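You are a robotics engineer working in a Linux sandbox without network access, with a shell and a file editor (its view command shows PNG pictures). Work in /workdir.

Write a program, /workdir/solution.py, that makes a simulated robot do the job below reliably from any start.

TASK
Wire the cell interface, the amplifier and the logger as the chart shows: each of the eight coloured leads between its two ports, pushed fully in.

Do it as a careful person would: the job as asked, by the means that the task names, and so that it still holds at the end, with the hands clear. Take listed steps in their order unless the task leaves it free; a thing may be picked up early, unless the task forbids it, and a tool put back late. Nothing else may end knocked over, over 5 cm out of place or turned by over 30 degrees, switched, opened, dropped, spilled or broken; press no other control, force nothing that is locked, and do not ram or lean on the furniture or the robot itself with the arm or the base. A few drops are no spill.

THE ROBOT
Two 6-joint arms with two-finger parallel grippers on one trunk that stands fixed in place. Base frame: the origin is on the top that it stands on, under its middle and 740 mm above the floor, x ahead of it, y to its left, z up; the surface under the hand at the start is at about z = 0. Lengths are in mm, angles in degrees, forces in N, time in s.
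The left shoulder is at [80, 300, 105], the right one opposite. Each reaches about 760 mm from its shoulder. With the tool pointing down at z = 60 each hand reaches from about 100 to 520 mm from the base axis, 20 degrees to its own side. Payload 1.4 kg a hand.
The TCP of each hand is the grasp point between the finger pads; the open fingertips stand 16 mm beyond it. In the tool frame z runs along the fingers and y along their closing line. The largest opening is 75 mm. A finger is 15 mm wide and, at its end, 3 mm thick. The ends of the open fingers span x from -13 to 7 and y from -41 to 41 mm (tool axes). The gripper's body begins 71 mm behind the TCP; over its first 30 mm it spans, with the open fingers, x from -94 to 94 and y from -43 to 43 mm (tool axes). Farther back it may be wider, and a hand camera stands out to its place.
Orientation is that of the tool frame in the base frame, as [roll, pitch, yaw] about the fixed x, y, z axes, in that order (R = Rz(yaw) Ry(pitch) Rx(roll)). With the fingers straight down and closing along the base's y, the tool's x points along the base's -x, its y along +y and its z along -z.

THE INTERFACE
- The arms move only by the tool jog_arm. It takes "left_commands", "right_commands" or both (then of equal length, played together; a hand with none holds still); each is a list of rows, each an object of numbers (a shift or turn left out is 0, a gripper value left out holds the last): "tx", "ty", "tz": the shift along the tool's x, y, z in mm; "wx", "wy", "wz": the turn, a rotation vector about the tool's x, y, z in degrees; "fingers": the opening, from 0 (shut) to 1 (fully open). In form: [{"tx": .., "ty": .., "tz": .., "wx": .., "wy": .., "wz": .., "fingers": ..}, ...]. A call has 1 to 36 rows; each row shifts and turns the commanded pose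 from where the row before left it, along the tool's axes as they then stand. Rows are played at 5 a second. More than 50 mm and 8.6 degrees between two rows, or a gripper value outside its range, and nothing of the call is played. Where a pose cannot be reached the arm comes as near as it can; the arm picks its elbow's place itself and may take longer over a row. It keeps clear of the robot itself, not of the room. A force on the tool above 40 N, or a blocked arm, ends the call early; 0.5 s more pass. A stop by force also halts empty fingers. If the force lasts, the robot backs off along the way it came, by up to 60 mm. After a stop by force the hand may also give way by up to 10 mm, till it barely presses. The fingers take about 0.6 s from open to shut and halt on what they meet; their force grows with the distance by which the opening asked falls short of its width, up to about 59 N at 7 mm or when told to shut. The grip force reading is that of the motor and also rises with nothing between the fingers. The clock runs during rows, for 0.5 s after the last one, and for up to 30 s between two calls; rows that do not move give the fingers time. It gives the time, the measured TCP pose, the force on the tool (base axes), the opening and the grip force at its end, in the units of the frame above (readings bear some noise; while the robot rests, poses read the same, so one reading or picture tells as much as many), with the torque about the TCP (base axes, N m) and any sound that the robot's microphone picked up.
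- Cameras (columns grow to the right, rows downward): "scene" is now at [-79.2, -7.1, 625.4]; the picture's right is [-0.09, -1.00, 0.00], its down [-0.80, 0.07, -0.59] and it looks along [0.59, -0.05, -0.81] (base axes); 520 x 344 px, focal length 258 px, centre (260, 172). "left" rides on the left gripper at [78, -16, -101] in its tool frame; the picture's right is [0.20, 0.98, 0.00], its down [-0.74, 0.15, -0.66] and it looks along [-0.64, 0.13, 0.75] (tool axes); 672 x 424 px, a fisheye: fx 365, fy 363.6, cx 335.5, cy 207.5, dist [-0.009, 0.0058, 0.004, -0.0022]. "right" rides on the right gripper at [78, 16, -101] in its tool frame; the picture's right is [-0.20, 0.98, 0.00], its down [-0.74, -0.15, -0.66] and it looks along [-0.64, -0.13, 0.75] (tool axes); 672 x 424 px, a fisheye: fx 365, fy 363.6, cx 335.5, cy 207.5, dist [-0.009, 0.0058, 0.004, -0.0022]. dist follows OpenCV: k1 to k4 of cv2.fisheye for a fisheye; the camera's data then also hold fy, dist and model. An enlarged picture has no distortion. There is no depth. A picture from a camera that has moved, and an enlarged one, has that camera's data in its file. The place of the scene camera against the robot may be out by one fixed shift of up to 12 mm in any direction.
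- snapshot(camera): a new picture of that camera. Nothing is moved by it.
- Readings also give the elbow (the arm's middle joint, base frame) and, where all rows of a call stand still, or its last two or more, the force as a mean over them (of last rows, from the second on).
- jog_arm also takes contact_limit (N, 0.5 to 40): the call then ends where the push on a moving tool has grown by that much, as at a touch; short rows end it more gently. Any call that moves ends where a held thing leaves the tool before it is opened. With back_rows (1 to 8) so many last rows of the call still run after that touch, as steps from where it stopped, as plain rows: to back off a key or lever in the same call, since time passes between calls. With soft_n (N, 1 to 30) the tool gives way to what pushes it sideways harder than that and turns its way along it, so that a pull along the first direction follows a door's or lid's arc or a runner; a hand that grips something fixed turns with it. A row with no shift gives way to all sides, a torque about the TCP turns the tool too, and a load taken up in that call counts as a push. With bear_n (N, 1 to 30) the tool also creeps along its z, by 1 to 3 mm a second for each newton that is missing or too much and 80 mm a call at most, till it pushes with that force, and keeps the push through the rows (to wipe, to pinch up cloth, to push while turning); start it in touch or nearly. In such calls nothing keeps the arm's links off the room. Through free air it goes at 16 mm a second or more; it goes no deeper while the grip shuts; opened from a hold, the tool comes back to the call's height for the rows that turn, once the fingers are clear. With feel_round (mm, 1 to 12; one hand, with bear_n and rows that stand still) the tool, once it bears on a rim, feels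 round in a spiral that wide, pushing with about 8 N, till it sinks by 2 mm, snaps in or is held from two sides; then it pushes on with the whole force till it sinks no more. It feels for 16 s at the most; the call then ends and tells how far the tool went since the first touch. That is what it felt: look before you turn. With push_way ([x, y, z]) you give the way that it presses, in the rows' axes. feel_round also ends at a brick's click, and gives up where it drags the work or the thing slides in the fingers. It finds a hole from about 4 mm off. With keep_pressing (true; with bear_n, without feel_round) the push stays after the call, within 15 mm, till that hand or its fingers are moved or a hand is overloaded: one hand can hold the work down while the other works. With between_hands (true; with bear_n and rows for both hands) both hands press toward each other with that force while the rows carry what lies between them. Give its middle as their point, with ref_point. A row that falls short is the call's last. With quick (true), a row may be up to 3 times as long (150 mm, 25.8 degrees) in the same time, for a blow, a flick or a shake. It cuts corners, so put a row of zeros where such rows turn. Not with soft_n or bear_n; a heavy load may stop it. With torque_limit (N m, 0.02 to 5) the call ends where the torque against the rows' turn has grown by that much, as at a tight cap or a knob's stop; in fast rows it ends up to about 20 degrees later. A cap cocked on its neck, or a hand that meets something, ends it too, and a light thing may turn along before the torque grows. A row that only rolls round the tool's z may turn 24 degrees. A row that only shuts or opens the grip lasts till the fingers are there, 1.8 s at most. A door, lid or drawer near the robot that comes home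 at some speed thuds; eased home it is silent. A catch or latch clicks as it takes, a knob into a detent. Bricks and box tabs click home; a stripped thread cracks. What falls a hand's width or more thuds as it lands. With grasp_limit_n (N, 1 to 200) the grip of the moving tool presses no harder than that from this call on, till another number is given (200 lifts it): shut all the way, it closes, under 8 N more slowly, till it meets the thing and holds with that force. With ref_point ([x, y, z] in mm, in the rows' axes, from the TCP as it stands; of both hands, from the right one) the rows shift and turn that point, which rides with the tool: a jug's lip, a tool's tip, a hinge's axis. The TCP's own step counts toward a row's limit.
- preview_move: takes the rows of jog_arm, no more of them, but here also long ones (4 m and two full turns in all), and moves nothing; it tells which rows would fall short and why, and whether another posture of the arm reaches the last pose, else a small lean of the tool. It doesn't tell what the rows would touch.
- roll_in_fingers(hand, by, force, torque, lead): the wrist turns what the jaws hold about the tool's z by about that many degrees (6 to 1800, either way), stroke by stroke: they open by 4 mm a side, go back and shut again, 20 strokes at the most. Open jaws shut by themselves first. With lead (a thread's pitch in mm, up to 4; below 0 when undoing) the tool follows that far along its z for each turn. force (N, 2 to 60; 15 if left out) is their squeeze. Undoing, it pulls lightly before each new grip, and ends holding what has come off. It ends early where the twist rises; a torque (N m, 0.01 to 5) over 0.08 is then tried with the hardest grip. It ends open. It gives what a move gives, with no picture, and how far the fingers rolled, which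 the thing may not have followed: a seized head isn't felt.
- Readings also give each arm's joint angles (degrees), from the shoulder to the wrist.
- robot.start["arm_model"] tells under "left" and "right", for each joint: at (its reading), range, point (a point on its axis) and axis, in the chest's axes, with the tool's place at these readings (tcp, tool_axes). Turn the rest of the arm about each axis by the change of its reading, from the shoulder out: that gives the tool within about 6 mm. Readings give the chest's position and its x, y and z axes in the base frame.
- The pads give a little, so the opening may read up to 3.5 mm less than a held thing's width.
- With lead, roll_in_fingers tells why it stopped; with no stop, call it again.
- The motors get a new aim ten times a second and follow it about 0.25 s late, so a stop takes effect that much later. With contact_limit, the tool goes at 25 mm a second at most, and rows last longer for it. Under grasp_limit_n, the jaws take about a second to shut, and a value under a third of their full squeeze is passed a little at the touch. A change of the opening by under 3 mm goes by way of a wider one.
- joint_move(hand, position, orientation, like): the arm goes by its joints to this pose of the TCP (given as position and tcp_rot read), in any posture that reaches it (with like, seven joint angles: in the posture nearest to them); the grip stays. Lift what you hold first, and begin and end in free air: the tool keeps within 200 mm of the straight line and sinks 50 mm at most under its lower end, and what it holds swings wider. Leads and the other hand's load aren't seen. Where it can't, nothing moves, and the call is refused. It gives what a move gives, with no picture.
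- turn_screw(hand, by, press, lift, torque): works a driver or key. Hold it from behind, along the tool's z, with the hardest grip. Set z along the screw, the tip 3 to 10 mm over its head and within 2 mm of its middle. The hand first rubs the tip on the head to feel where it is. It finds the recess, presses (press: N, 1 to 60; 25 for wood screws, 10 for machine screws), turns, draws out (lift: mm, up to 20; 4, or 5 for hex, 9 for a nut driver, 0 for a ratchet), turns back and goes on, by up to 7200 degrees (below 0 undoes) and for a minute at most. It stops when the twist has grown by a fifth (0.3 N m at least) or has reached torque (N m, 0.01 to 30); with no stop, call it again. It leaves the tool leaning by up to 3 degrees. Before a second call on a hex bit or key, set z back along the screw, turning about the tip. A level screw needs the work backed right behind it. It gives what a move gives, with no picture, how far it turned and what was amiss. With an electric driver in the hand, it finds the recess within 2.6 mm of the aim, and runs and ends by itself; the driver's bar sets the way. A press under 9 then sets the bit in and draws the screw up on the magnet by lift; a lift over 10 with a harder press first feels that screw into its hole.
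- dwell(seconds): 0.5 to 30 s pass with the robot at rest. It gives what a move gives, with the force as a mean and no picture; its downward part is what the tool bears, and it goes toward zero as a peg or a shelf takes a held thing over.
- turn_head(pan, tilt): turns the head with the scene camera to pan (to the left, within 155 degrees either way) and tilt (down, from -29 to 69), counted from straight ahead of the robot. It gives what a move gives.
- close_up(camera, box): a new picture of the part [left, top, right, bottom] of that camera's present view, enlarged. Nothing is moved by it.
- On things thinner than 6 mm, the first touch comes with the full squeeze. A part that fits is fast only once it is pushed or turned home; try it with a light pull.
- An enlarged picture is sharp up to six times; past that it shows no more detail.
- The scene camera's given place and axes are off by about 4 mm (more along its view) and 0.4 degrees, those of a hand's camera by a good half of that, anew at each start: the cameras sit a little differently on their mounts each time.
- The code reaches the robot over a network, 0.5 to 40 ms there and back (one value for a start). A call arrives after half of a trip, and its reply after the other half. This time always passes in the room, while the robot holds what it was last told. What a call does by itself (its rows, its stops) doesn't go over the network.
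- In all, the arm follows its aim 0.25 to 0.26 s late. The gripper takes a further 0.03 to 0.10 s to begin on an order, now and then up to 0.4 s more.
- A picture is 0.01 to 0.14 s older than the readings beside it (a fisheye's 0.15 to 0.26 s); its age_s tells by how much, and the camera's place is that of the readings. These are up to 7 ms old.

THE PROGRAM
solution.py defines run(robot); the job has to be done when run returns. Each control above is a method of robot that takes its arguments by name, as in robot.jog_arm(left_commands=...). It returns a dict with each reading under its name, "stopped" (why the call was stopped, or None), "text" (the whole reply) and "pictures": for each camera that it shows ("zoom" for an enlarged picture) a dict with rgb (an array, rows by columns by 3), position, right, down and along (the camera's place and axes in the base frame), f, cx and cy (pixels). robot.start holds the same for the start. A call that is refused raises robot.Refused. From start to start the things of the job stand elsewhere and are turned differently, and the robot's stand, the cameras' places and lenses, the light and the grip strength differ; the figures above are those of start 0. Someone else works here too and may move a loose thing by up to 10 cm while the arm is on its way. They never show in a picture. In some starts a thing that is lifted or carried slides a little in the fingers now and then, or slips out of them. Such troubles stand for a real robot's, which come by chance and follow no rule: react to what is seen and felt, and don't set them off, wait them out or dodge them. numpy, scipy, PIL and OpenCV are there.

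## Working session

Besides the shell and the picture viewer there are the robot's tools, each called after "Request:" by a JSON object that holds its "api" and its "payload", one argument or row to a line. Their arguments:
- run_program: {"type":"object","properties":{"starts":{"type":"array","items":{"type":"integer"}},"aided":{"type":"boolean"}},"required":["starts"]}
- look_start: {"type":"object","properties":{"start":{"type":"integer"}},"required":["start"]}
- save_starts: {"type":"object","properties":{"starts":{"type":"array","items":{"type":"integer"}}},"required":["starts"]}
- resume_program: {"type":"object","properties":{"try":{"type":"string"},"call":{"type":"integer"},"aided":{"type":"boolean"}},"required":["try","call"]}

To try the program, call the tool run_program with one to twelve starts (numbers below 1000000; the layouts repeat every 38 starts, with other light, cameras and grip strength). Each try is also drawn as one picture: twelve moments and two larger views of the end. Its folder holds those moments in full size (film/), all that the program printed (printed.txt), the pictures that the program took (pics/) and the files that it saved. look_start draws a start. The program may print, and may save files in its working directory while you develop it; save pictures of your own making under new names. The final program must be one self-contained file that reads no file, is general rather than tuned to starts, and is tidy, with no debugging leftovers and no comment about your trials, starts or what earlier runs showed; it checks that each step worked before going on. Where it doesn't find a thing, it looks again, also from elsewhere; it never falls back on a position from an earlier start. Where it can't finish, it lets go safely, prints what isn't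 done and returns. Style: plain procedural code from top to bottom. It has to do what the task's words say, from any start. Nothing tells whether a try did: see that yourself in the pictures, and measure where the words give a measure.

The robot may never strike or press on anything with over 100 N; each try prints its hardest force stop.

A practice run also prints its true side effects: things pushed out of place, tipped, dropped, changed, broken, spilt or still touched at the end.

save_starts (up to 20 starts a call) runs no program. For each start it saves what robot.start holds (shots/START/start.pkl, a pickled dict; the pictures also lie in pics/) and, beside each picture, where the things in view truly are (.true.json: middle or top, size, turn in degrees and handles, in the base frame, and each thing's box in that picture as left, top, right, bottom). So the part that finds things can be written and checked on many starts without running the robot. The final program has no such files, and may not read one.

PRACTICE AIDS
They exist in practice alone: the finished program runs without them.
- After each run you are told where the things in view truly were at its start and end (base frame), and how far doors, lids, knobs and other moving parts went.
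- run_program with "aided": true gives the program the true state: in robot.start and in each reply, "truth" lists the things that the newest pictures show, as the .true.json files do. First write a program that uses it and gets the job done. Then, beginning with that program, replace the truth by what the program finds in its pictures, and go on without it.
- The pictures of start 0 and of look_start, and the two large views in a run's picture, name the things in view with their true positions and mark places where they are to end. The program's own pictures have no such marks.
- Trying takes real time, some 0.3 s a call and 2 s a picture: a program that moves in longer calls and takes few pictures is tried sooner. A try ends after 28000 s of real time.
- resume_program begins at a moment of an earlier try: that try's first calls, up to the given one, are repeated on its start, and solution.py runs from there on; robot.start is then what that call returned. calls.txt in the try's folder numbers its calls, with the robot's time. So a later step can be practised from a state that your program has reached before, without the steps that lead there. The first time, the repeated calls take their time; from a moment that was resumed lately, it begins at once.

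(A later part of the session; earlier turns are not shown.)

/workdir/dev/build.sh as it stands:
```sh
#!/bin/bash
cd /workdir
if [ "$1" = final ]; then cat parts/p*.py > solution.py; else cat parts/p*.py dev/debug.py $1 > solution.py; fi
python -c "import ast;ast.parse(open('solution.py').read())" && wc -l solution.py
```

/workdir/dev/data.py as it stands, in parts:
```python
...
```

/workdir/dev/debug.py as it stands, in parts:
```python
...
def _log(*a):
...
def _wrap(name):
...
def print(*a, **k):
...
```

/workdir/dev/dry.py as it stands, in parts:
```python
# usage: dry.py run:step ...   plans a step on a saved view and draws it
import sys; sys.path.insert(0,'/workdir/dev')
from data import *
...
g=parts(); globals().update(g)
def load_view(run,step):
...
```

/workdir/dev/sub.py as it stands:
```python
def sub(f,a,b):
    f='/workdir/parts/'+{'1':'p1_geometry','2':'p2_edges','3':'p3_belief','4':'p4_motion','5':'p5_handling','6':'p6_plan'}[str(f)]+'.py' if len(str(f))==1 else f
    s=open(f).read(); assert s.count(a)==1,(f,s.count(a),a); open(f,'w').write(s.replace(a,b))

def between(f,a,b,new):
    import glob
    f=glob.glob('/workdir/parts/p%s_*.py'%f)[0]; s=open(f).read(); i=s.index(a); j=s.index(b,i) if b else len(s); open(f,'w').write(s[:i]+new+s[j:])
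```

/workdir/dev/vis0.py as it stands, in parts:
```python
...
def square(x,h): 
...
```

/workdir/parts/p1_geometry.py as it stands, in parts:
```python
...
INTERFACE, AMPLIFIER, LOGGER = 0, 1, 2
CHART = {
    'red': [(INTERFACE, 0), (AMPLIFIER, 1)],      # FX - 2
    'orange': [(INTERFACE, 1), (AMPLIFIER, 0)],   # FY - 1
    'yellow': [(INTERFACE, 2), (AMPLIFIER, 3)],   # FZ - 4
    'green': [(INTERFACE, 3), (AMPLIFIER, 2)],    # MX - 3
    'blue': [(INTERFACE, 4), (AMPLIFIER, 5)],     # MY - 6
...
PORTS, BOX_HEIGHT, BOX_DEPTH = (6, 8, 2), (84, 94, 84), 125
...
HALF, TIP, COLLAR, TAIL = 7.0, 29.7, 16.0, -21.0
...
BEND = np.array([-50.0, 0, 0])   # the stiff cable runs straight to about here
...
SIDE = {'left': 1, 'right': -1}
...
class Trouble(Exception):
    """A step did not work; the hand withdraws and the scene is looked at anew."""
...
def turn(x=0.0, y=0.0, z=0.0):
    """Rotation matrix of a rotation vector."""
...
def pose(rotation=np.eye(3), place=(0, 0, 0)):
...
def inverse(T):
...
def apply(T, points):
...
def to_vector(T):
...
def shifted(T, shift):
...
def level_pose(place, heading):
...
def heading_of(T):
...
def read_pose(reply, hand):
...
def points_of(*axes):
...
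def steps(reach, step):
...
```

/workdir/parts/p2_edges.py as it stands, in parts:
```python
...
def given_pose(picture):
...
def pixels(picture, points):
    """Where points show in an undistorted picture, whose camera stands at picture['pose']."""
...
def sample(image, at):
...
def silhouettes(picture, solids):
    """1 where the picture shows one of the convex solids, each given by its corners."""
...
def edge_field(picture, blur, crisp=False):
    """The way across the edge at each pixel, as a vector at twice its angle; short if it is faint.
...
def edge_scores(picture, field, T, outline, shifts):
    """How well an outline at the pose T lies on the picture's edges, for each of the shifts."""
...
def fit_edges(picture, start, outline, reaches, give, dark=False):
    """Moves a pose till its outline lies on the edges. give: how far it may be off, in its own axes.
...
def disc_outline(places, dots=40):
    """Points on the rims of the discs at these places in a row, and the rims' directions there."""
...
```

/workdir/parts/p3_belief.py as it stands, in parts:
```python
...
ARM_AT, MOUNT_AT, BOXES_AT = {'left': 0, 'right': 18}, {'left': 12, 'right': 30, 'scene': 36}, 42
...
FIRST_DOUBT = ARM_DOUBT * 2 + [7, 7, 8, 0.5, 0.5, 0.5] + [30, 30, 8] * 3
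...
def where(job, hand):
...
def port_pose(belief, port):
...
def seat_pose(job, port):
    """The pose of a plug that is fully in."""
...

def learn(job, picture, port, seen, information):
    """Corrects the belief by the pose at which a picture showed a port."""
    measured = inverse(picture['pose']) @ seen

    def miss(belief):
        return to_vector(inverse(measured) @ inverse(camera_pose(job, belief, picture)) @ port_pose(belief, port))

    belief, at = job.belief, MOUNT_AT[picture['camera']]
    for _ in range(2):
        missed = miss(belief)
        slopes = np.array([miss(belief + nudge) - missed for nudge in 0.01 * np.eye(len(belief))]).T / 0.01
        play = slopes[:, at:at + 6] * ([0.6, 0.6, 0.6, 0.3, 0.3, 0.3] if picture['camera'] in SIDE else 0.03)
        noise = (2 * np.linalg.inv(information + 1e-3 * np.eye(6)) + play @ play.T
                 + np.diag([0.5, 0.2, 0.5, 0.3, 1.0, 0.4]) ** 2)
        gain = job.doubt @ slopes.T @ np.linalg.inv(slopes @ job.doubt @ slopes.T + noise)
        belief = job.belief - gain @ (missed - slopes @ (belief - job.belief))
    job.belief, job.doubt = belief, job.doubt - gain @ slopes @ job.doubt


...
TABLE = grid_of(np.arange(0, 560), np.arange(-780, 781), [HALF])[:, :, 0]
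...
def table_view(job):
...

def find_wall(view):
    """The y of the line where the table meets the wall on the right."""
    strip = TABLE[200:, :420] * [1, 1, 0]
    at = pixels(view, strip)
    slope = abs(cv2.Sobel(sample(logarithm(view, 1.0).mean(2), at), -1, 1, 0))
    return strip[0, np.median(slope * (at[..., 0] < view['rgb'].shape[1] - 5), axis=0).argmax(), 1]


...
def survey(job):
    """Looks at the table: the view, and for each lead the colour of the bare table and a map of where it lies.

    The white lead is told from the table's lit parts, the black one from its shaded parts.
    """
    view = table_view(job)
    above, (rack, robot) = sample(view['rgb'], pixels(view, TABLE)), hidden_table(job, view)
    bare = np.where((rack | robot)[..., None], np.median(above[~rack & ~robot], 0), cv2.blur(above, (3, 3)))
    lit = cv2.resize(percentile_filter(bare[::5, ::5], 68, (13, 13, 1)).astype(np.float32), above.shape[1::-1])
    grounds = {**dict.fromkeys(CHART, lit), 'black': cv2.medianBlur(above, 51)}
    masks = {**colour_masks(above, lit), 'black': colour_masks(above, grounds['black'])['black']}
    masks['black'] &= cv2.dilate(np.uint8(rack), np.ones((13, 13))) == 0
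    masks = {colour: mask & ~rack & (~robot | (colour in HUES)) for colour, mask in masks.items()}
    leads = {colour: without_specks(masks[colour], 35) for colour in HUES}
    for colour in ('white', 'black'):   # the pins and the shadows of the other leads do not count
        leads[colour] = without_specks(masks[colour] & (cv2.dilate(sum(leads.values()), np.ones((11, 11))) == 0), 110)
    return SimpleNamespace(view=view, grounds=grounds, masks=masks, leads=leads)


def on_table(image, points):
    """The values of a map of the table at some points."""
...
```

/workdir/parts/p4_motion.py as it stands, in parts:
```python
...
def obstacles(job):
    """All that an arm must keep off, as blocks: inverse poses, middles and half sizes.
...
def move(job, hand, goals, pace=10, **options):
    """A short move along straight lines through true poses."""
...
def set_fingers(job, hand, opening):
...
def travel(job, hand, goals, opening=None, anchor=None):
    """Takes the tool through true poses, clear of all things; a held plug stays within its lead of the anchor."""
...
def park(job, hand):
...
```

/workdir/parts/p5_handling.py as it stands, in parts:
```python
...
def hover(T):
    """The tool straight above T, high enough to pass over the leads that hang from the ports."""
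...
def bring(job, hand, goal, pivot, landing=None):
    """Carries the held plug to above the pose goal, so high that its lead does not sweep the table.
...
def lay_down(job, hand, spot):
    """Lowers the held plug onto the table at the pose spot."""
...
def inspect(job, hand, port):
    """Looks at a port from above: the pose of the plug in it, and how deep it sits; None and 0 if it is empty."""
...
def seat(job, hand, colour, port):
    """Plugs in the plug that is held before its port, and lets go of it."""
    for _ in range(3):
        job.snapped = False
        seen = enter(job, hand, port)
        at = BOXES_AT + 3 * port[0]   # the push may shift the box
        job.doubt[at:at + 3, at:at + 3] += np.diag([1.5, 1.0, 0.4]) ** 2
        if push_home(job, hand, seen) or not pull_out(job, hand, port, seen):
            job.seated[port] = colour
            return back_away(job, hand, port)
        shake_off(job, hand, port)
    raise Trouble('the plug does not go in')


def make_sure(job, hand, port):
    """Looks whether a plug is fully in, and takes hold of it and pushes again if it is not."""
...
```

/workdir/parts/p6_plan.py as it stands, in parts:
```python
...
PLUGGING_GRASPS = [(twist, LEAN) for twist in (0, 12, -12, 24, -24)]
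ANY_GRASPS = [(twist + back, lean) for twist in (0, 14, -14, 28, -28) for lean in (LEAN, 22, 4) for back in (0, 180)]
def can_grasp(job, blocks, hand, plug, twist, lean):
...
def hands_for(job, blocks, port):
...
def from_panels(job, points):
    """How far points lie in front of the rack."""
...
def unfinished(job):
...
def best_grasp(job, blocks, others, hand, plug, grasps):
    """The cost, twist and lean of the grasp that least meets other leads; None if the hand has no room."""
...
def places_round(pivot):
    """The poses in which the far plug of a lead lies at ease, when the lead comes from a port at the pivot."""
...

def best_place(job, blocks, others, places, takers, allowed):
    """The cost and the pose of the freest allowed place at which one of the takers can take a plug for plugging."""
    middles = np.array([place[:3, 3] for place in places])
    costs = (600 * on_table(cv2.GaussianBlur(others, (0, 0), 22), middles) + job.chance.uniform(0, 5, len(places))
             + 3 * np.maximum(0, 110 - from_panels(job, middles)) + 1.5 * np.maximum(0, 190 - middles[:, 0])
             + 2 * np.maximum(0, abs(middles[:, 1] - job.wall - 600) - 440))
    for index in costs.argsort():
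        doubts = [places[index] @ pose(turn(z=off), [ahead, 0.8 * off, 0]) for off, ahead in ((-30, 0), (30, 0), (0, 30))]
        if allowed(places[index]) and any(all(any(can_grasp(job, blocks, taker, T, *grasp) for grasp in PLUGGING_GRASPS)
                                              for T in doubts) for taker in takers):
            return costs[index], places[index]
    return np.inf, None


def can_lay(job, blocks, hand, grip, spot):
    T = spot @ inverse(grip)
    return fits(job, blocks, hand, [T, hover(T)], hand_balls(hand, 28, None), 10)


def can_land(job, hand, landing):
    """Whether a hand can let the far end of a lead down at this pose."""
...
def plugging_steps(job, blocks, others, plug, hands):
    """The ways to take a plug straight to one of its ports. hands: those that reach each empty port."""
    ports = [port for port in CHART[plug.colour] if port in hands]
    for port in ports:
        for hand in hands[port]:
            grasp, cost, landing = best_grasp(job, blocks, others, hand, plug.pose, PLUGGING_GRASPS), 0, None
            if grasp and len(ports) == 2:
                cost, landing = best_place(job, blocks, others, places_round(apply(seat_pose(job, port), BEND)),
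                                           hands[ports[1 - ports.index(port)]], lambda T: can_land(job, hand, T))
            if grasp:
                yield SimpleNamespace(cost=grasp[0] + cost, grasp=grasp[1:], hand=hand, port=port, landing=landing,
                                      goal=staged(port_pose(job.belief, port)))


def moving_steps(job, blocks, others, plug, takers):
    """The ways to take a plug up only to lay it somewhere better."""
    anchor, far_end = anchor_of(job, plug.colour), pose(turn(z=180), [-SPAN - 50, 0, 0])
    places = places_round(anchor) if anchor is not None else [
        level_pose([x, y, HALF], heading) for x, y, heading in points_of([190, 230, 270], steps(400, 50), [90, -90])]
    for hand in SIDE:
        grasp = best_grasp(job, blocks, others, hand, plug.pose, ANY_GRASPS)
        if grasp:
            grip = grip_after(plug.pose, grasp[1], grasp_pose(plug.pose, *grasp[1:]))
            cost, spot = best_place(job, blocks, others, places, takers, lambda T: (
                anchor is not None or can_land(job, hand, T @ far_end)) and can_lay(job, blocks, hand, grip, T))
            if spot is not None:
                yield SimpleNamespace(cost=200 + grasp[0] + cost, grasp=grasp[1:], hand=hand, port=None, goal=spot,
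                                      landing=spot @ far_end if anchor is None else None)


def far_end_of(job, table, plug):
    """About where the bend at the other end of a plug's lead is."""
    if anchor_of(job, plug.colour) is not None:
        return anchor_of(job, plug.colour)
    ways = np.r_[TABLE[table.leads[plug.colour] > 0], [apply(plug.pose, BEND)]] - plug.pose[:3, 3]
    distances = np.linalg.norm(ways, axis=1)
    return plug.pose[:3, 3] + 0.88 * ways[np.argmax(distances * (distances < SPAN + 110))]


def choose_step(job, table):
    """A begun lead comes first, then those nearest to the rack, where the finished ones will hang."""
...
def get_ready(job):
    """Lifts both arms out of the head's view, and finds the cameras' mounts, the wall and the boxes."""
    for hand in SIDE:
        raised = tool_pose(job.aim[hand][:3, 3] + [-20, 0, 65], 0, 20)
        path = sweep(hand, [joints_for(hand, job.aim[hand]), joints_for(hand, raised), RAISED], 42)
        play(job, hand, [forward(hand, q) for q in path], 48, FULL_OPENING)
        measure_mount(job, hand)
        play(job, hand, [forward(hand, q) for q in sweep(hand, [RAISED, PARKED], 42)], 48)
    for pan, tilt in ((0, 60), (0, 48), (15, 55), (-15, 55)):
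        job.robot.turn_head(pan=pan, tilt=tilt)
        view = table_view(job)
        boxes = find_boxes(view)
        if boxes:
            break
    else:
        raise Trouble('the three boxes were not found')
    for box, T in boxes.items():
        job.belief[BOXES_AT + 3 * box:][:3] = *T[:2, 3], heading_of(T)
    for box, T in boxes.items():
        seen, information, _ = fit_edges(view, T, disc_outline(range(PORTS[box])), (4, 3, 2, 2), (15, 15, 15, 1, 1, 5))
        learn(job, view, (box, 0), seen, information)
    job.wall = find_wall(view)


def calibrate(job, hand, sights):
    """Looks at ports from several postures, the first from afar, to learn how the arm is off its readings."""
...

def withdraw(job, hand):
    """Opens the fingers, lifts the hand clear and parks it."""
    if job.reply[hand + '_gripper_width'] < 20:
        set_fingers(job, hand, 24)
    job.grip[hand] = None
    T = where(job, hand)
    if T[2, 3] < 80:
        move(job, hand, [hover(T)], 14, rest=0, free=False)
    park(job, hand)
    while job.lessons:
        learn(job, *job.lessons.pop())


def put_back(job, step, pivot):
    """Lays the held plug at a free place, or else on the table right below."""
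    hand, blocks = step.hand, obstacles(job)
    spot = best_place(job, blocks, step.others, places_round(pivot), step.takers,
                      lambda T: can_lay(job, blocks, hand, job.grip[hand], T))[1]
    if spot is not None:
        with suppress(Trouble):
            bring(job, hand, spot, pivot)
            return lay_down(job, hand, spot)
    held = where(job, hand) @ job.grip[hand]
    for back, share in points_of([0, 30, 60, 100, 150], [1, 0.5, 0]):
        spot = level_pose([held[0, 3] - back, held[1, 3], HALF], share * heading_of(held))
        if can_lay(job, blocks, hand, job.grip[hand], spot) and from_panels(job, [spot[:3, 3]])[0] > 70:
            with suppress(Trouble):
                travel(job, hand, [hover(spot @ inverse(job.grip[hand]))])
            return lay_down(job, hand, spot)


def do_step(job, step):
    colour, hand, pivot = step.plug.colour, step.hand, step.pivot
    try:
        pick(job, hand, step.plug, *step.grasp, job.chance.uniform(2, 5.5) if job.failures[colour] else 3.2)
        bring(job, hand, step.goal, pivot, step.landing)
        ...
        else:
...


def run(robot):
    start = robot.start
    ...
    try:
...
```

View /workdir/tmp/a.jpg

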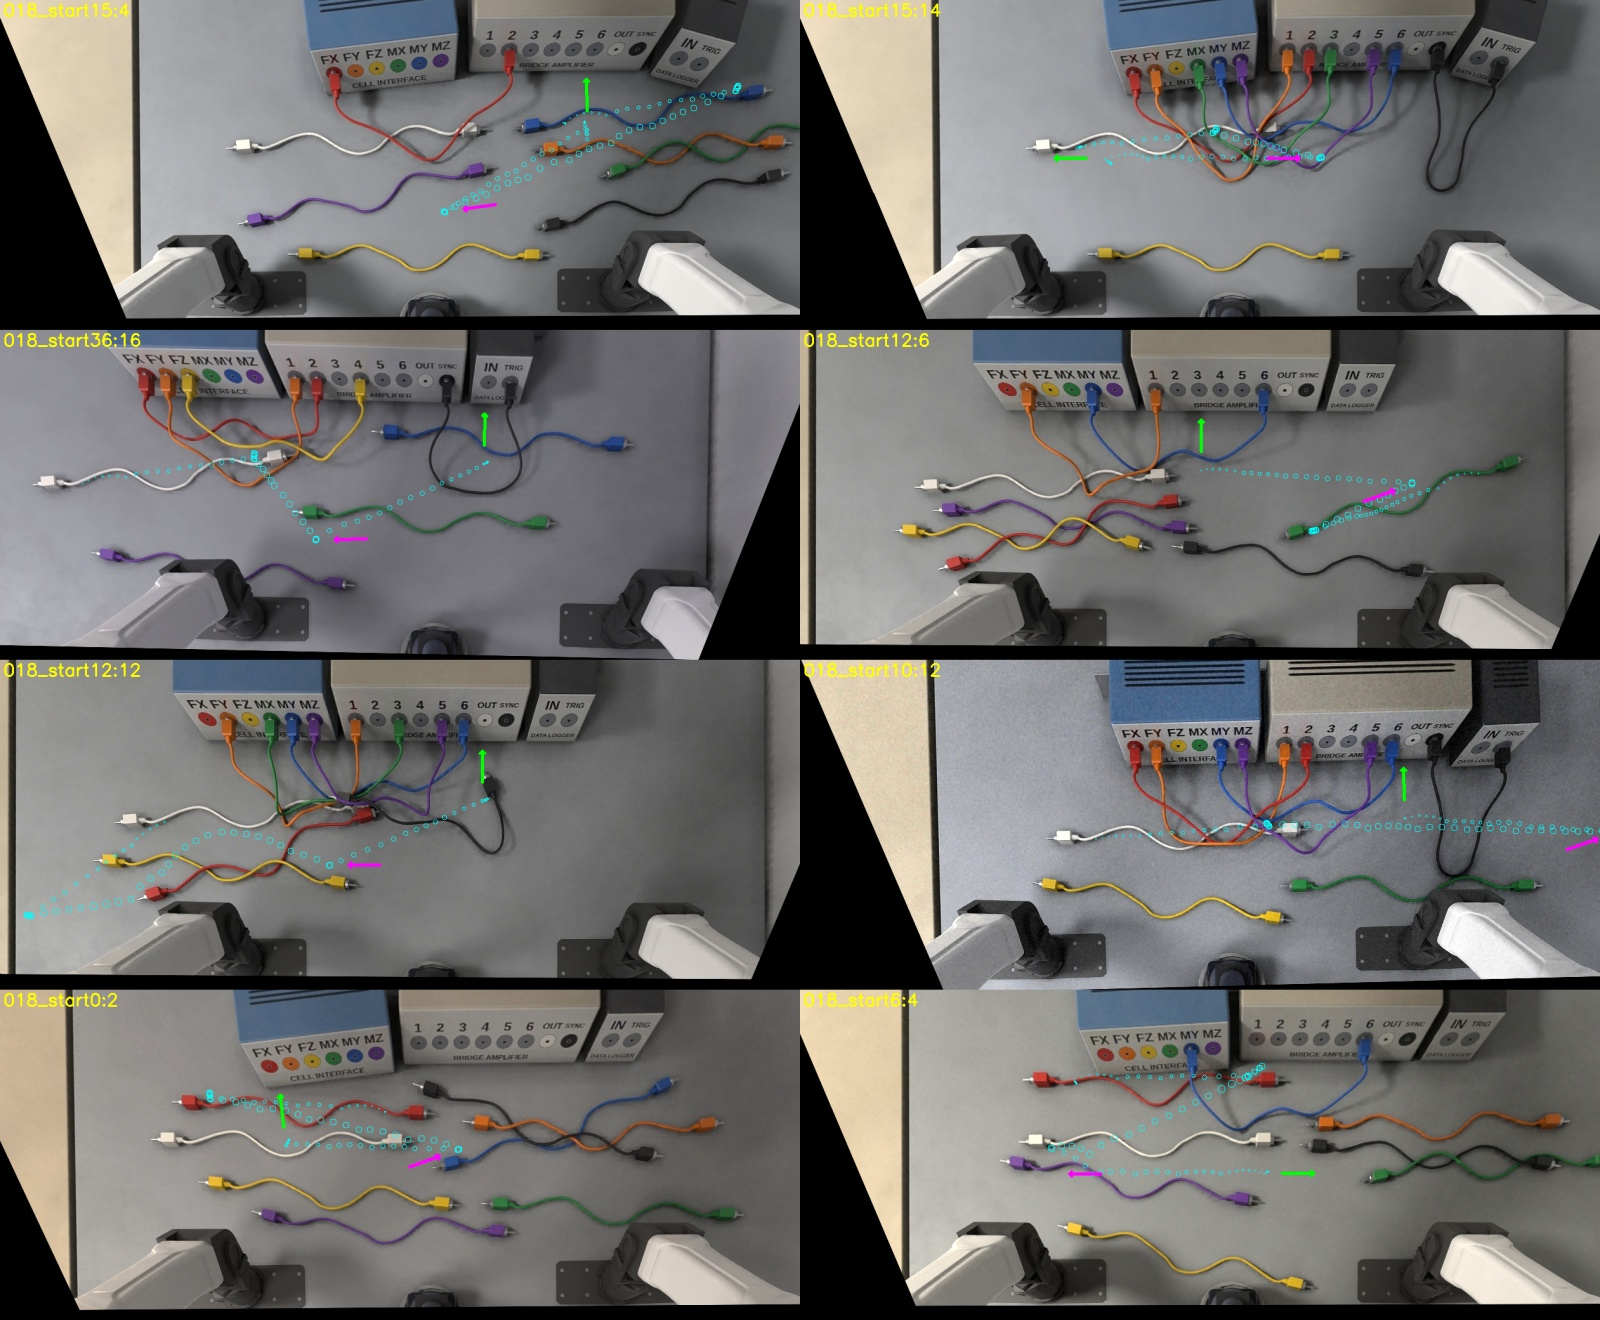

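```bash
cd /workdir && cat > tmp/e1.py <<'EOF'
import sys; sys.path.insert(0,'/workdir/dev')
from sub import *
between(6,'def best_place(','def can_lay(','''def unease(job, others, places):
    """What it costs for a plug to lie at each of the places: other leads, the rack, the robot and the table's ends."""
    middles = np.array([place[:3, 3] for place in places])
    return (600 * on_table(cv2.GaussianBlur(others, (0, 0), 22), middles)
            + 3 * np.maximum(0, 110 - from_panels(job, middles)) + 1.5 * np.maximum(0, 190 - middles[:, 0])
            + 2 * np.maximum(0, abs(middles[:, 1] - job.wall - 600) - 440))


def best_place(job, blocks, costs, places, takers, allowed):
    """The cost and the pose of the cheapest allowed place at which one of the takers can take a plug for plugging."""
    costs = costs + job.chance.uniform(0, 5, len(places))
    for index in costs.argsort():
        doubts = [places[index] @ pose(turn(z=off), [ahead, 0.8 * off, 0]) for off, ahead in ((-30, 0), (30, 0), (0, 30))]
        if allowed(places[index]) and any(all(any(can_grasp(job, blocks, taker, T, *grasp) for grasp in PLUGGING_GRASPS)
                                              for T in doubts) for taker in takers):
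            return costs[index], places[index]
    return np.inf, None


''')
sub(6,'''                cost, landing = best_place(job, blocks, others, places_round(apply(seat_pose(job, port), BEND)),
                                           hands[ports[1 - ports.index(port)]], lambda T: can_land(job, hand, T))
''','''                places = places_round(apply(seat_pose(job, port), BEND))
                cost, landing = best_place(job, blocks, unease(job, others, places), places,
                                           hands[ports[1 - ports.index(port)]], lambda T: can_land(job, hand, T))
''')
sub(6,'''    for hand in SIDE:
        grasp = best_grasp(job, blocks, others, hand, plug.pose, ANY_GRASPS)
''','''    costs = unease(job, others, places) + (anchor is None) * 0.5 * unease(job, others, [T @ far_end for T in places])
    for hand in SIDE:
        grasp = best_grasp(job, blocks, others, hand, plug.pose, ANY_GRASPS)
''')
sub(6,'cost, spot = best_place(job, blocks, others, places, takers, lambda T: (','cost, spot = best_place(job, blocks, costs, places, takers, lambda T: (')
sub(6,'''    spot = best_place(job, blocks, step.others, places_round(pivot), step.takers,''','''    spot = best_place(job, blocks, unease(job, step.others, places), places, step.takers,''')
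sub(6,'''    hand, blocks = step.hand, obstacles(job)
''','''    hand, blocks, places = step.hand, obstacles(job), places_round(pivot)
''')
sub(6,'''    ways = np.r_[TABLE[table.leads[plug.colour] > 0], [apply(plug.pose, BEND)]] - plug.pose[:3, 3]
''','''    lead = table.leads[plug.colour]
    pieces = np.float32(cv2.connectedComponents(cv2.dilate(np.uint8(lead), np.ones((51, 51))))[1])
    joined = (lead > 0) & (pieces == on_table(pieces, [plug.pose[:3, 3].round()]))
    ways = np.r_[TABLE[joined], [apply(plug.pose, BEND)]] - plug.pose[:3, 3]
''')
EOF
python tmp/e1.py && python dev/dry.py 018_start15:14 018_start12:12 018_start6:4 018_start10:12
cat > dev/b1.py <<'EOF'
import sys; sys.path.insert(0,'/workdir/dev')
from dry import *
import glob
for run in sys.argv[1:]:
  for f in sorted(glob.glob('runs/%s/view*.pkl'%run))[1:]:
    step=int(f[-6:-4]); job,view=load_view('runs/'+run,step); out=[]
    t=time.process_time(); field=edge_field(view,1.2)
    for box in range(3):
        T=port_pose(job.belief,(box,0)); outline=disc_outline(range(PORTS[box]))
        solids=[apply(seat_pose(job,p),points_of([-24,16],[-8,8],[-8,8])) for p in job.seated]
        shown=sample(1-silhouettes(view,solids),pixels(view,apply(T,outline[0]))[None])[0]>0
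        o2=tuple(p[shown] for p in outline)
        seen,info,share=fit_edges(view,T,o2,(4,3,2,2),(8,8,0.1,0.1,0.1,3),dark=True)
        v=to_vector(inverse(T)@seen)
        out.append('%5.1f %5.1f %5.1f sh%.2f e%.2f'%(v[0],v[1],v[5],share,edge_scores(view,field,seen,outline,np.zeros((1,3)))[0]))
    print(run,step,len(job.seated),' | '.join(out),'%.2f'%(time.process_time()-t))
EOF
python dev/b1.py 018_start12 018_start10 018_start15
```

```text
018_start15:14 yellow [ 117. -158.] -90 left (0, 42) cost 3411 (0, 2) (array([209., 271.]), 84) cpu 0.8 3.1
   rows 70 cpu 0.4 z 74 122 207 267 293 354 417 417 417 384 344 311 250 158
018_start12:12 white [266. 472.] 87 left (0, 42) cost 2813 (1, 6) (array([197., 102.]), 91) cpu 0.7 1.9
   rows 57 cpu 0.2 z 94 211 270 292 359 417 417 350 332 289 209 94
018_start6:4 red [378. 299.] 90 left (0, 4) cost 2368 None (array([190., -77.]), -90) cpu 0.7 4.4
   rows 87 cpu 0.4 z 70 75 113 207 265 293 370 417 431 416 350 335 297 223 132 82 71 71
018_start10:12 white [240. 264.] 87 right (0, 42) cost 2881 (1, 6) (array([ 228., -547.]), -70) cpu 0.7 1.6
   rows 83 cpu 0.3 z 92 195 262 291 374 419 417 417 417 415 417 417 347 324 275 210 112
018_start12 2 0  -0.3  -0.2   0.3 sh1.00 e0.98 |   0.3   0.1   0.1 sh0.92 e0.91 |  -0.0   0.1  -0.6 sh1.00 e0.98 0.25
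018_start12 3 1  -0.4  -0.2   0.2 sh1.00 e0.98 |  -0.4   0.2  -0.2 sh0.92 e0.88 |   0.1   0.0  -0.5 sh1.00 e0.98 0.24
018_start12 4 2  -0.2  -0.5   0.2 sh1.00 e0.94 |  -0.4   0.2  -0.2 sh0.91 e0.88 |   0.1  -0.0  -0.5 sh1.00 e0.98 0.24
018_start12 5 3  -0.0  -0.5   0.4 sh1.00 e0.90 |  -0.3   0.2  -0.2 sh0.92 e0.88 |   0.0   0.0  -0.5 sh1.00 e0.98 0.25
018_start12 6 4  -0.1  -0.6   0.3 sh1.00 e0.90 |   0.2   0.3  -0.1 sh0.91 e0.85 |   0.1  -0.0  -0.5 sh1.00 e0.98 0.26
018_start12 7 4  -0.1  -0.6   0.3 sh1.00 e0.90 |   0.2   0.3  -0.1 sh0.91 e0.85 |   0.1   0.0  -0.5 sh1.00 e0.98 0.24
018_start12 8 5  -0.0  -0.6   0.3 sh1.00 e0.90 |   0.5  -0.4  -0.1 sh0.90 e0.82 |   0.1   0.0  -0.5 sh1.00 e0.98 0.24
018_start12 9 6   0.1  -0.9   0.2 sh1.00 e0.86 |   0.5  -0.4  -0.1 sh0.91 e0.82 |   0.1   0.0  -0.4 sh1.00 e0.98 0.24
018_start12 10 7   0.1  -0.9   0.1 sh1.00 e0.82 |   0.5  -0.4  -0.1 sh0.90 e0.82 |   0.1   0.0  -0.4 sh1.00 e0.98 0.21
018_start12 11 8   0.1  -0.9   0.1 sh1.00 e0.81 |   1.0   0.2  -0.0 sh0.90 e0.78 |   0.1   0.0  -0.4 sh1.00 e0.97 0.23
018_start12 12 8   0.1  -0.9   0.1 sh1.00 e0.81 |   1.0   0.2  -0.0 sh0.90 e0.78 |   0.1   0.0  -0.4 sh1.00 e0.98 0.23
018_start12 13 9   0.1  -0.9   0.1 sh1.00 e0.82 |   1.1   0.7  -0.1 sh0.94 e0.74 |   0.1   0.1  -0.4 sh1.00 e0.97 0.23
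018_start12 14 9   0.0  -1.0   0.1 sh1.00 e0.82 |   1.1   0.6  -0.1 sh0.94 e0.74 |   0.1   0.0  -0.4 sh1.00 e0.98 0.24
018_start12 15 9   0.1  -1.0   0.1 sh1.00 e0.82 |   1.1   0.6  -0.1 sh0.94 e0.74 |   0.1   0.0  -0.4 sh1.00 e0.98 0.24
018_start12 16 10   0.1  -1.0   0.1 sh1.00 e0.81 |   1.3   0.5  -0.1 sh0.93 e0.74 |  -0.3   0.8  -0.4 sh1.00 e0.81 0.29
018_start12 17 11  -0.0  -0.8   0.2 sh1.00 e0.77 |   1.4   0.5  -0.1 sh0.93 e0.74 |  -0.3   0.8  -0.5 sh1.00 e0.82 0.25
018_start12 18 12  -0.0  -0.7   0.2 sh1.00 e0.77 |   1.3   0.2  -0.0 sh0.93 e0.70 |  -0.3   0.9  -0.5 sh1.00 e0.82 0.24
018_start12 19 13   0.3  -1.1   0.1 sh0.99 e0.72 |   1.3   0.1  -0.0 sh0.93 e0.70 |  -0.3   0.8  -0.5 sh1.00 e0.82 0.24
018_start12 20 14   0.3  -1.0   0.1 sh0.99 e0.72 |   1.7   0.4   0.0 sh0.92 e0.65 |  -0.3   0.9  -0.5 sh1.00 e0.82 0.24
018_start10 2 0   0.2   0.1  -0.2 sh1.00 e0.98 |  -0.7   0.5  -0.4 sh0.92 e0.89 |  -0.0  -0.3  -0.2 sh1.00 e0.97 0.23
018_start10 3 1   0.3   0.5  -0.2 sh1.00 e0.94 |  -0.7   0.3  -0.3 sh0.92 e0.88 |  -0.1  -0.0  -0.2 sh1.00 e0.97 0.23
018_start10 4 2   0.3   0.5  -0.2 sh1.00 e0.94 |  -0.5   0.2  -0.4 sh0.92 e0.85 |  -0.0  -0.0  -0.2 sh1.00 e0.97 0.24
018_start10 5 3   0.2   0.4  -0.2 sh1.00 e0.94 |   0.2  -0.2  -0.2 sh0.91 e0.81 |  -0.1   0.0  -0.3 sh1.00 e0.97 0.24
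018_start10 6 4   1.1   0.1  -0.1 sh1.00 e0.92 |   0.0  -0.2  -0.1 sh0.91 e0.81 |  -0.1   0.1  -0.3 sh1.00 e0.97 0.24
018_start10 7 5   1.1  -0.5  -0.2 sh1.00 e0.86 |   0.0  -0.2  -0.1 sh0.91 e0.81 |  -0.0   0.1  -0.3 sh1.00 e0.97 0.24
018_start10 8 6   1.2  -0.4  -0.2 sh0.99 e0.87 |  -0.4  -0.0  -0.3 sh0.91 e0.80 |  -0.1   0.0  -0.1 sh1.00 e0.97 0.24
018_start10 9 7   1.1  -0.5  -0.2 sh1.00 e0.87 |  -0.0  -0.5  -0.3 sh0.90 e0.75 |  -0.1   0.1  -0.2 sh1.00 e0.97 0.26
018_start10 10 8   1.0  -0.5  -0.1 sh1.00 e0.87 |   0.1  -0.3  -0.2 sh0.91 e0.75 |  -0.8  -0.4  -0.2 sh1.00 e0.83 0.25
018_start10 11 9   1.1  -0.5  -0.1 sh1.00 e0.87 |   0.2   0.1  -0.3 sh0.88 e0.73 |  -0.8  -0.3  -0.1 sh1.00 e0.84 0.26
018_start10 12 10   0.9  -0.4  -0.2 sh0.99 e0.83 |   0.2   0.0  -0.3 sh0.90 e0.72 |  -0.8  -0.4  -0.0 sh1.00 e0.83 0.21
018_start10 13 11   0.9  -0.4  -0.2 sh0.99 e0.83 |   0.3   0.1  -0.2 sh0.96 e0.70 |  -0.8  -0.4  -0.3 sh1.00 e0.83 0.19
018_start10 14 11   1.0  -0.4  -0.2 sh0.99 e0.83 |   0.4   0.1  -0.2 sh0.94 e0.70 |  -0.8  -0.4  -0.2 sh1.00 e0.85 0.20
018_start10 15 11   0.9  -0.4  -0.2 sh0.99 e0.83 |   0.3   0.1  -0.2 sh0.94 e0.71 |  -0.8  -0.3  -0.1 sh1.00 e0.84 0.18
018_start10 16 12   1.1  -0.2  -0.3 sh0.99 e0.79 |   0.3   0.1  -0.2 sh0.96 e0.70 |  -0.8  -0.4  -0.0 sh1.00 e0.84 0.17
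018_start10 17 13   1.1  -0.2  -0.3 sh0.99 e0.79 |   0.1   0.2  -0.3 sh0.94 e0.65 |  -0.8  -0.4  -0.2 sh1.00 e0.84 0.19
018_start10 18 13   2.0   0.3  -0.6 sh0.99 e0.78 |   0.1   0.2  -0.3 sh0.96 e0.67 |  -0.8  -0.3   0.0 sh1.00 e0.84 0.19
018_start10 19 13   2.0   0.3  -0.6 sh0.99 e0.80 |   0.1   0.2  -0.4 sh0.94 e0.66 |  -0.9  -0.3   0.0 sh1.00 e0.84 0.20
018_start10 20 13   2.0   0.3  -0.6 sh1.00 e0.78 |   0.1   0.2  -0.3 sh0.95 e0.67 |  -0.8  -0.3  -0.1 sh1.00 e0.84 0.25
018_start10 21 13   2.1   0.3  -0.6 sh0.99 e0.79 |   0.1   0.2  -0.3 sh0.95 e0.66 |  -0.8  -0.3  -0.1 sh1.00 e0.84 0.25
018_start10 22 13   2.0   0.3  -0.6 sh1.00 e0.78 |   0.1   0.2  -0.3 sh0.94 e0.66 |  -0.8  -0.3  -0.0 sh1.00 e0.84 0.25
018_start10 23 13   2.0   0.3  -0.6 sh1.00 e0.78 |   0.1   0.2  -0.3 sh0.95 e0.66 |  -0.9  -0.3  -0.0 sh1.00 e0.84 0.31
018_start15 2 0  -0.1   0.1  -0.2 sh1.00 e0.98 |  -0.4   0.1  -0.1 sh0.90 e0.91 |   0.3  -0.3  -0.7 sh1.00 e0.98 0.22
018_start15 3 1   0.2  -0.1  -0.1 sh1.00 e0.94 |  -0.3   0.2  -0.1 sh0.89 e0.92 |   0.4  -0.2  -0.6 sh1.00 e0.98 0.19
018_start15 4 2   0.3  -0.1  -0.1 sh1.00 e0.94 |  -0.6   0.4  -0.2 sh0.90 e0.87 |   0.4  -0.2  -0.7 sh1.00 e0.98 0.19
018_start15 5 3   0.3  -0.2  -0.0 sh1.00 e0.95 |  -0.2   0.3  -0.1 sh0.90 e0.85 |   0.4  -0.2  -0.6 sh1.00 e0.98 0.21
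018_start15 6 4   0.7   0.1  -0.1 sh1.00 e0.90 |  -0.6   0.2  -0.1 sh0.90 e0.84 |   0.4  -0.2  -0.7 sh1.00 e0.98 0.17
018_start15 7 5   0.1   0.3   0.1 sh1.00 e0.86 |  -0.6   0.2  -0.1 sh0.89 e0.84 |   0.3  -0.2  -0.6 sh1.00 e0.98 0.17
018_start15 8 6   0.1   0.3   0.1 sh1.00 e0.86 |  -0.9   0.4  -0.1 sh0.88 e0.80 |   0.4  -0.2  -0.6 sh1.00 e0.98 0.18
018_start15 9 7  -0.1   0.3   0.2 sh1.00 e0.86 |  -0.5   0.0  -0.1 sh0.89 e0.76 |   0.3  -0.2  -0.6 sh1.00 e0.98 0.20
018_start15 10 8  -0.1   0.4   0.2 sh1.00 e0.86 |  -0.2   0.1  -0.1 sh0.88 e0.76 |   0.3  -0.5  -0.3 sh1.00 e0.83 0.19
018_start15 11 9  -0.1   0.3   0.1 sh1.00 e0.86 |   0.1   0.3  -0.2 sh0.87 e0.71 |   0.3  -0.5  -0.3 sh1.00 e0.83 0.23
018_start15 12 10   0.4   0.4   0.1 sh1.00 e0.81 |  -0.0   0.3  -0.1 sh0.87 e0.71 |   0.2  -0.5  -0.3 sh1.00 e0.83 0.23
018_start15 13 11   0.3   0.4   0.1 sh1.00 e0.81 |   0.2   0.0  -0.2 sh0.86 e0.67 |   0.2  -0.6  -0.2 sh1.00 e0.84 0.23
018_start15 14 12   0.6   0.1   0.0 sh1.00 e0.76 |   0.2   0.0  -0.2 sh0.87 e0.66 |   0.2  -0.5  -0.2 sh1.00 e0.84 0.21
018_start15 15 12   0.5   0.0   0.0 sh1.00 e0.76 |   0.1   0.0  -0.2 sh0.87 e0.66 |   0.1  -0.6  -0.2 sh1.00 e0.84 0.24
018_start15 16 13   0.6   0.1   0.0 sh1.00 e0.76 |   0.1   0.0  -0.2 sh0.85 e0.60 |   0.2  -0.5  -0.3 sh1.00 e0.83 0.24
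018_start15 17 14  -0.0   0.4  -0.0 sh1.00 e0.71 |   0.1  -0.0  -0.2 sh0.86 e0.60 |   0.2  -0.5  -0.2 sh1.00 e0.83 0.22
```

```bash
cd /workdir && cat > tmp/e2.py <<'EOF'
import sys; sys.path.insert(0,'/workdir/dev')
from sub import *
sub(3,'''def find_wall(view):''','''def follow_box(job, view, box):
    """Corrects the belief if a box has shifted."""
    expected, outline = port_pose(job.belief, (box, 0)), disc_outline(range(PORTS[box]), 20)
    plugs = silhouettes(view, [apply(seat_pose(job, port), points_of([-24, 16], [-8, 8], [-8, 8])) for port in job.seated])
    shown = sample(plugs, pixels(view, apply(expected, outline[0]))[None])[0] == 0
    outline, field = tuple(part[shown] for part in outline), edge_field(view, 1.5)
    for reach in (0, 30, 110):
        shifts, best = points_of(steps(reach, 2), steps(reach, 2), [0]), -1
        for heading in steps(reach / 4, 2):
            T = expected @ pose(turn(z=heading))
            scores = edge_scores(view, field, T, outline, shifts)
            if scores.max() > best:
                best, found = scores.max(), shifted(T, shifts[scores.argmax()])
        seen, _, share = fit_edges(view, found, outline, (4, 3, 2, 2), (8, 8, 0.1, 0.1, 0.1, 3), dark=True)
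        if share > 0.75:
            if abs(apply(seen, outline[0]) - apply(expected, outline[0])).max() > 3:
                place_box(job, box, seen)
            return


def find_wall(view):''')
sub(3,'''def learn(job, picture, port, seen, information):''','''def doubt_box(job, box):
    at = BOXES_AT + 3 * box
    job.doubt[at:at + 3, at:at + 3] += np.diag([1.5, 1.0, 0.4]) ** 2


def place_box(job, box, T):
    job.belief[BOXES_AT + 3 * box:][:3] = *T[:2, 3], heading_of(T)
    doubt_box(job, box)


def learn(job, picture, port, seen, information):''')
sub(3,'''    view = table_view(job)
    above,''','''    view = table_view(job)
    for box in range(3):
        follow_box(job, view, box)
    above,''')
sub(5,'''        at = BOXES_AT + 3 * port[0]   # the push may shift the box
        job.doubt[at:at + 3, at:at + 3] += np.diag([1.5, 1.0, 0.4]) ** 2
''','''        doubt_box(job, port[0])   # the push may shift it
''')
sub(6,'''        job.belief[BOXES_AT + 3 * box:][:3] = *T[:2, 3], heading_of(T)
''','''        place_box(job, box, T)
''')
sub(5,'''    for _ in range(3):
        plug, depth = inspect(job, hand, port)
''','''    job.checked.discard(port)
    for _ in range(3):
        plug, depth = inspect(job, hand, port)
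''')
between(6,'def withdraw(','def put_back(','''def withdraw(job, hand):
    """Opens the fingers, lifts the hand clear and parks it."""
    if job.reply[hand + '_gripper_width'] < 20:
        set_fingers(job, hand, 24)
    job.grip[hand] = None
    for lift in (0, 20, 40, 60):
        try:
            T = where(job, hand)
            if lift or T[2, 3] < 80:
                move(job, hand, [shifted(hover(T), [-lift / 2, 0, lift])], 14, rest=0, free=False)
            park(job, hand)
            break
        except Trouble as trouble:
            print(f'parking the {hand} arm: {trouble}')
    else:
        raise Trouble(f'the {hand} arm cannot be parked')
    while job.lessons:
        learn(job, *job.lessons.pop())


''')
between(6,'def put_back(','def do_step(','''def put_back(job, step, pivot):
    """Lays the held plug at a free place, or else on the table close by."""
    hand, blocks, places = step.hand, obstacles(job), places_round(pivot)
    spot = best_place(job, blocks, unease(job, step.others, places), places, step.takers,
                      lambda T: can_lay(job, blocks, hand, job.grip[hand], T))[1]
    if spot is not None:
        with suppress(Trouble):
            bring(job, hand, spot, pivot)
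            return lay_down(job, hand, spot)
    held = where(job, hand) @ job.grip[hand]
    for back, share in points_of([0, 30, 60, 100, 150], [1, 0.5, 0]):
        spot = level_pose([held[0, 3] - back, held[1, 3], HALF], share * heading_of(held))
        if can_lay(job, blocks, hand, job.grip[hand], spot) and from_panels(job, [spot[:3, 3]])[0] > 70:
            with suppress(Trouble):
                travel(job, hand, [hover(spot @ inverse(job.grip[hand]))])
                return lay_down(job, hand, spot)


''')
between(6,'def run(robot):',None,'''def check_ports(job):
    """Looks at every port once more, and mends what has come loose."""
    blocks = obstacles(job)
    hands = {port: min(hands_for(job, blocks, port) or SIDE, key=lambda hand: -SIDE[hand] * seat_pose(job, port)[1, 3])
             for port in job.seated}
    for hand in SIDE:
        for port in sorted(port for port in hands if hands[port] == hand):
            try:
                make_sure(job, hand, port)
            except Trouble as trouble:
                print(f'checking port {port}: {trouble}')
                withdraw(job, hand)
        withdraw(job, hand)


def wire(job):
    """Does one step after the other till all leads are in, or till no step is left or too many have failed."""
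    for _ in range(45):
        table = survey(job)
        if not unfinished(job):
            check_ports(job)
            if not unfinished(job):
                return
            continue
        step = choose_step(job, table)
        if step is None or sum(job.failures.values()) > 7:
            return
        do_step(job, step)


def run(robot):
    start = robot.start
    job = SimpleNamespace(robot=robot, reply=start, aim={hand: read_pose(start, hand) for hand in SIDE},
                          belief=np.zeros(len(FIRST_DOUBT)), doubt=np.diag(np.square(FIRST_DOUBT)), lessons=[],
                          wall=None, seated={}, checked=set(), missed=[], snapped=False, grip=dict.fromkeys(SIDE),
                          failures=Counter(), chance=np.random.default_rng(1))
    job.given_mount = {hand: inverse(job.aim[hand]) @ given_pose(start['pictures'][hand]) for hand in SIDE}
    job.mount = dict(job.given_mount)
    try:
        get_ready(job)
        calibrate(job, 'left', [((INTERFACE, 3), -10, 42, 290), ((INTERFACE, 2), 0, 35, 270), ((INTERFACE, 0), 35, 42, 190),
                                ((AMPLIFIER, 1), -40, 30, 190), ((AMPLIFIER, 3), 0, 45, 190)])
        calibrate(job, 'right', [((AMPLIFIER, 4), 15, 42, 290), ((LOGGER, 0), 0, 35, 250), ((LOGGER, 0), -30, 42, 190),
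                                 ((AMPLIFIER, 6), 40, 30, 190), ((AMPLIFIER, 3), 0, 45, 190)])
        wire(job)
    except (Trouble, robot.Refused) as trouble:
        print('stopped:', trouble)
    undone = [colour for colour, ports in CHART.items() if not job.checked.issuperset(ports)]
    print('not done, or not seen to be fully in: ' + ', '.join(undone) if undone else 'all eight leads are fully in')
''')
EOF
python tmp/e2.py && cat >> dev/debug.py <<'EOF'
@_wrap('place_box')
def _(g, job, box, T):
    if job.wall is not None: _log('BOX MOVED', box, to_vector(inverse(port_pose(job.belief, (box, 0))) @ T))
    g(job, box, T)
EOF
cat > dev/b2.py <<'EOF'
import sys; sys.path.insert(0,'/workdir/dev')
from dry import *
for a,d in (('018_start12:18',[[0,0,0],[8,3,1],[20,-25,4],[-60,70,10]]),):
  for dd in d:
    run,step=a.split(':'); job,view=load_view('runs/'+run,int(step)); b0=job.belief[42:].copy()
    job.belief[42:]+=np.tile(dd,3); t=time.process_time()
    for box in range(3): follow_box(job,view,box)
    print(dd,(job.belief[42:]-b0).round(1),'%.1f'%(time.process_time()-t))
EOF
python dev/b2.py; dev/build.sh
```

```text
[0, 0, 0] [0. 0. 0. 0. 0. 0. 0. 0. 0.] 0.7
[8, 3, 1] [-0.1 -0.7  0.2  1.2  0.2  0.  -0.4  0.9 -0.4] 0.9
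[20, -25, 4] [-0.1 -0.7  0.2  1.2  0.2  0.  -0.2  0.9 -0.8] 1.0
[-60, 70, 10] [-0.1 -0.7  0.2  1.2  0.2  0.  -0.4  0.9 -0.2] 8.2
1653 solution.py
```

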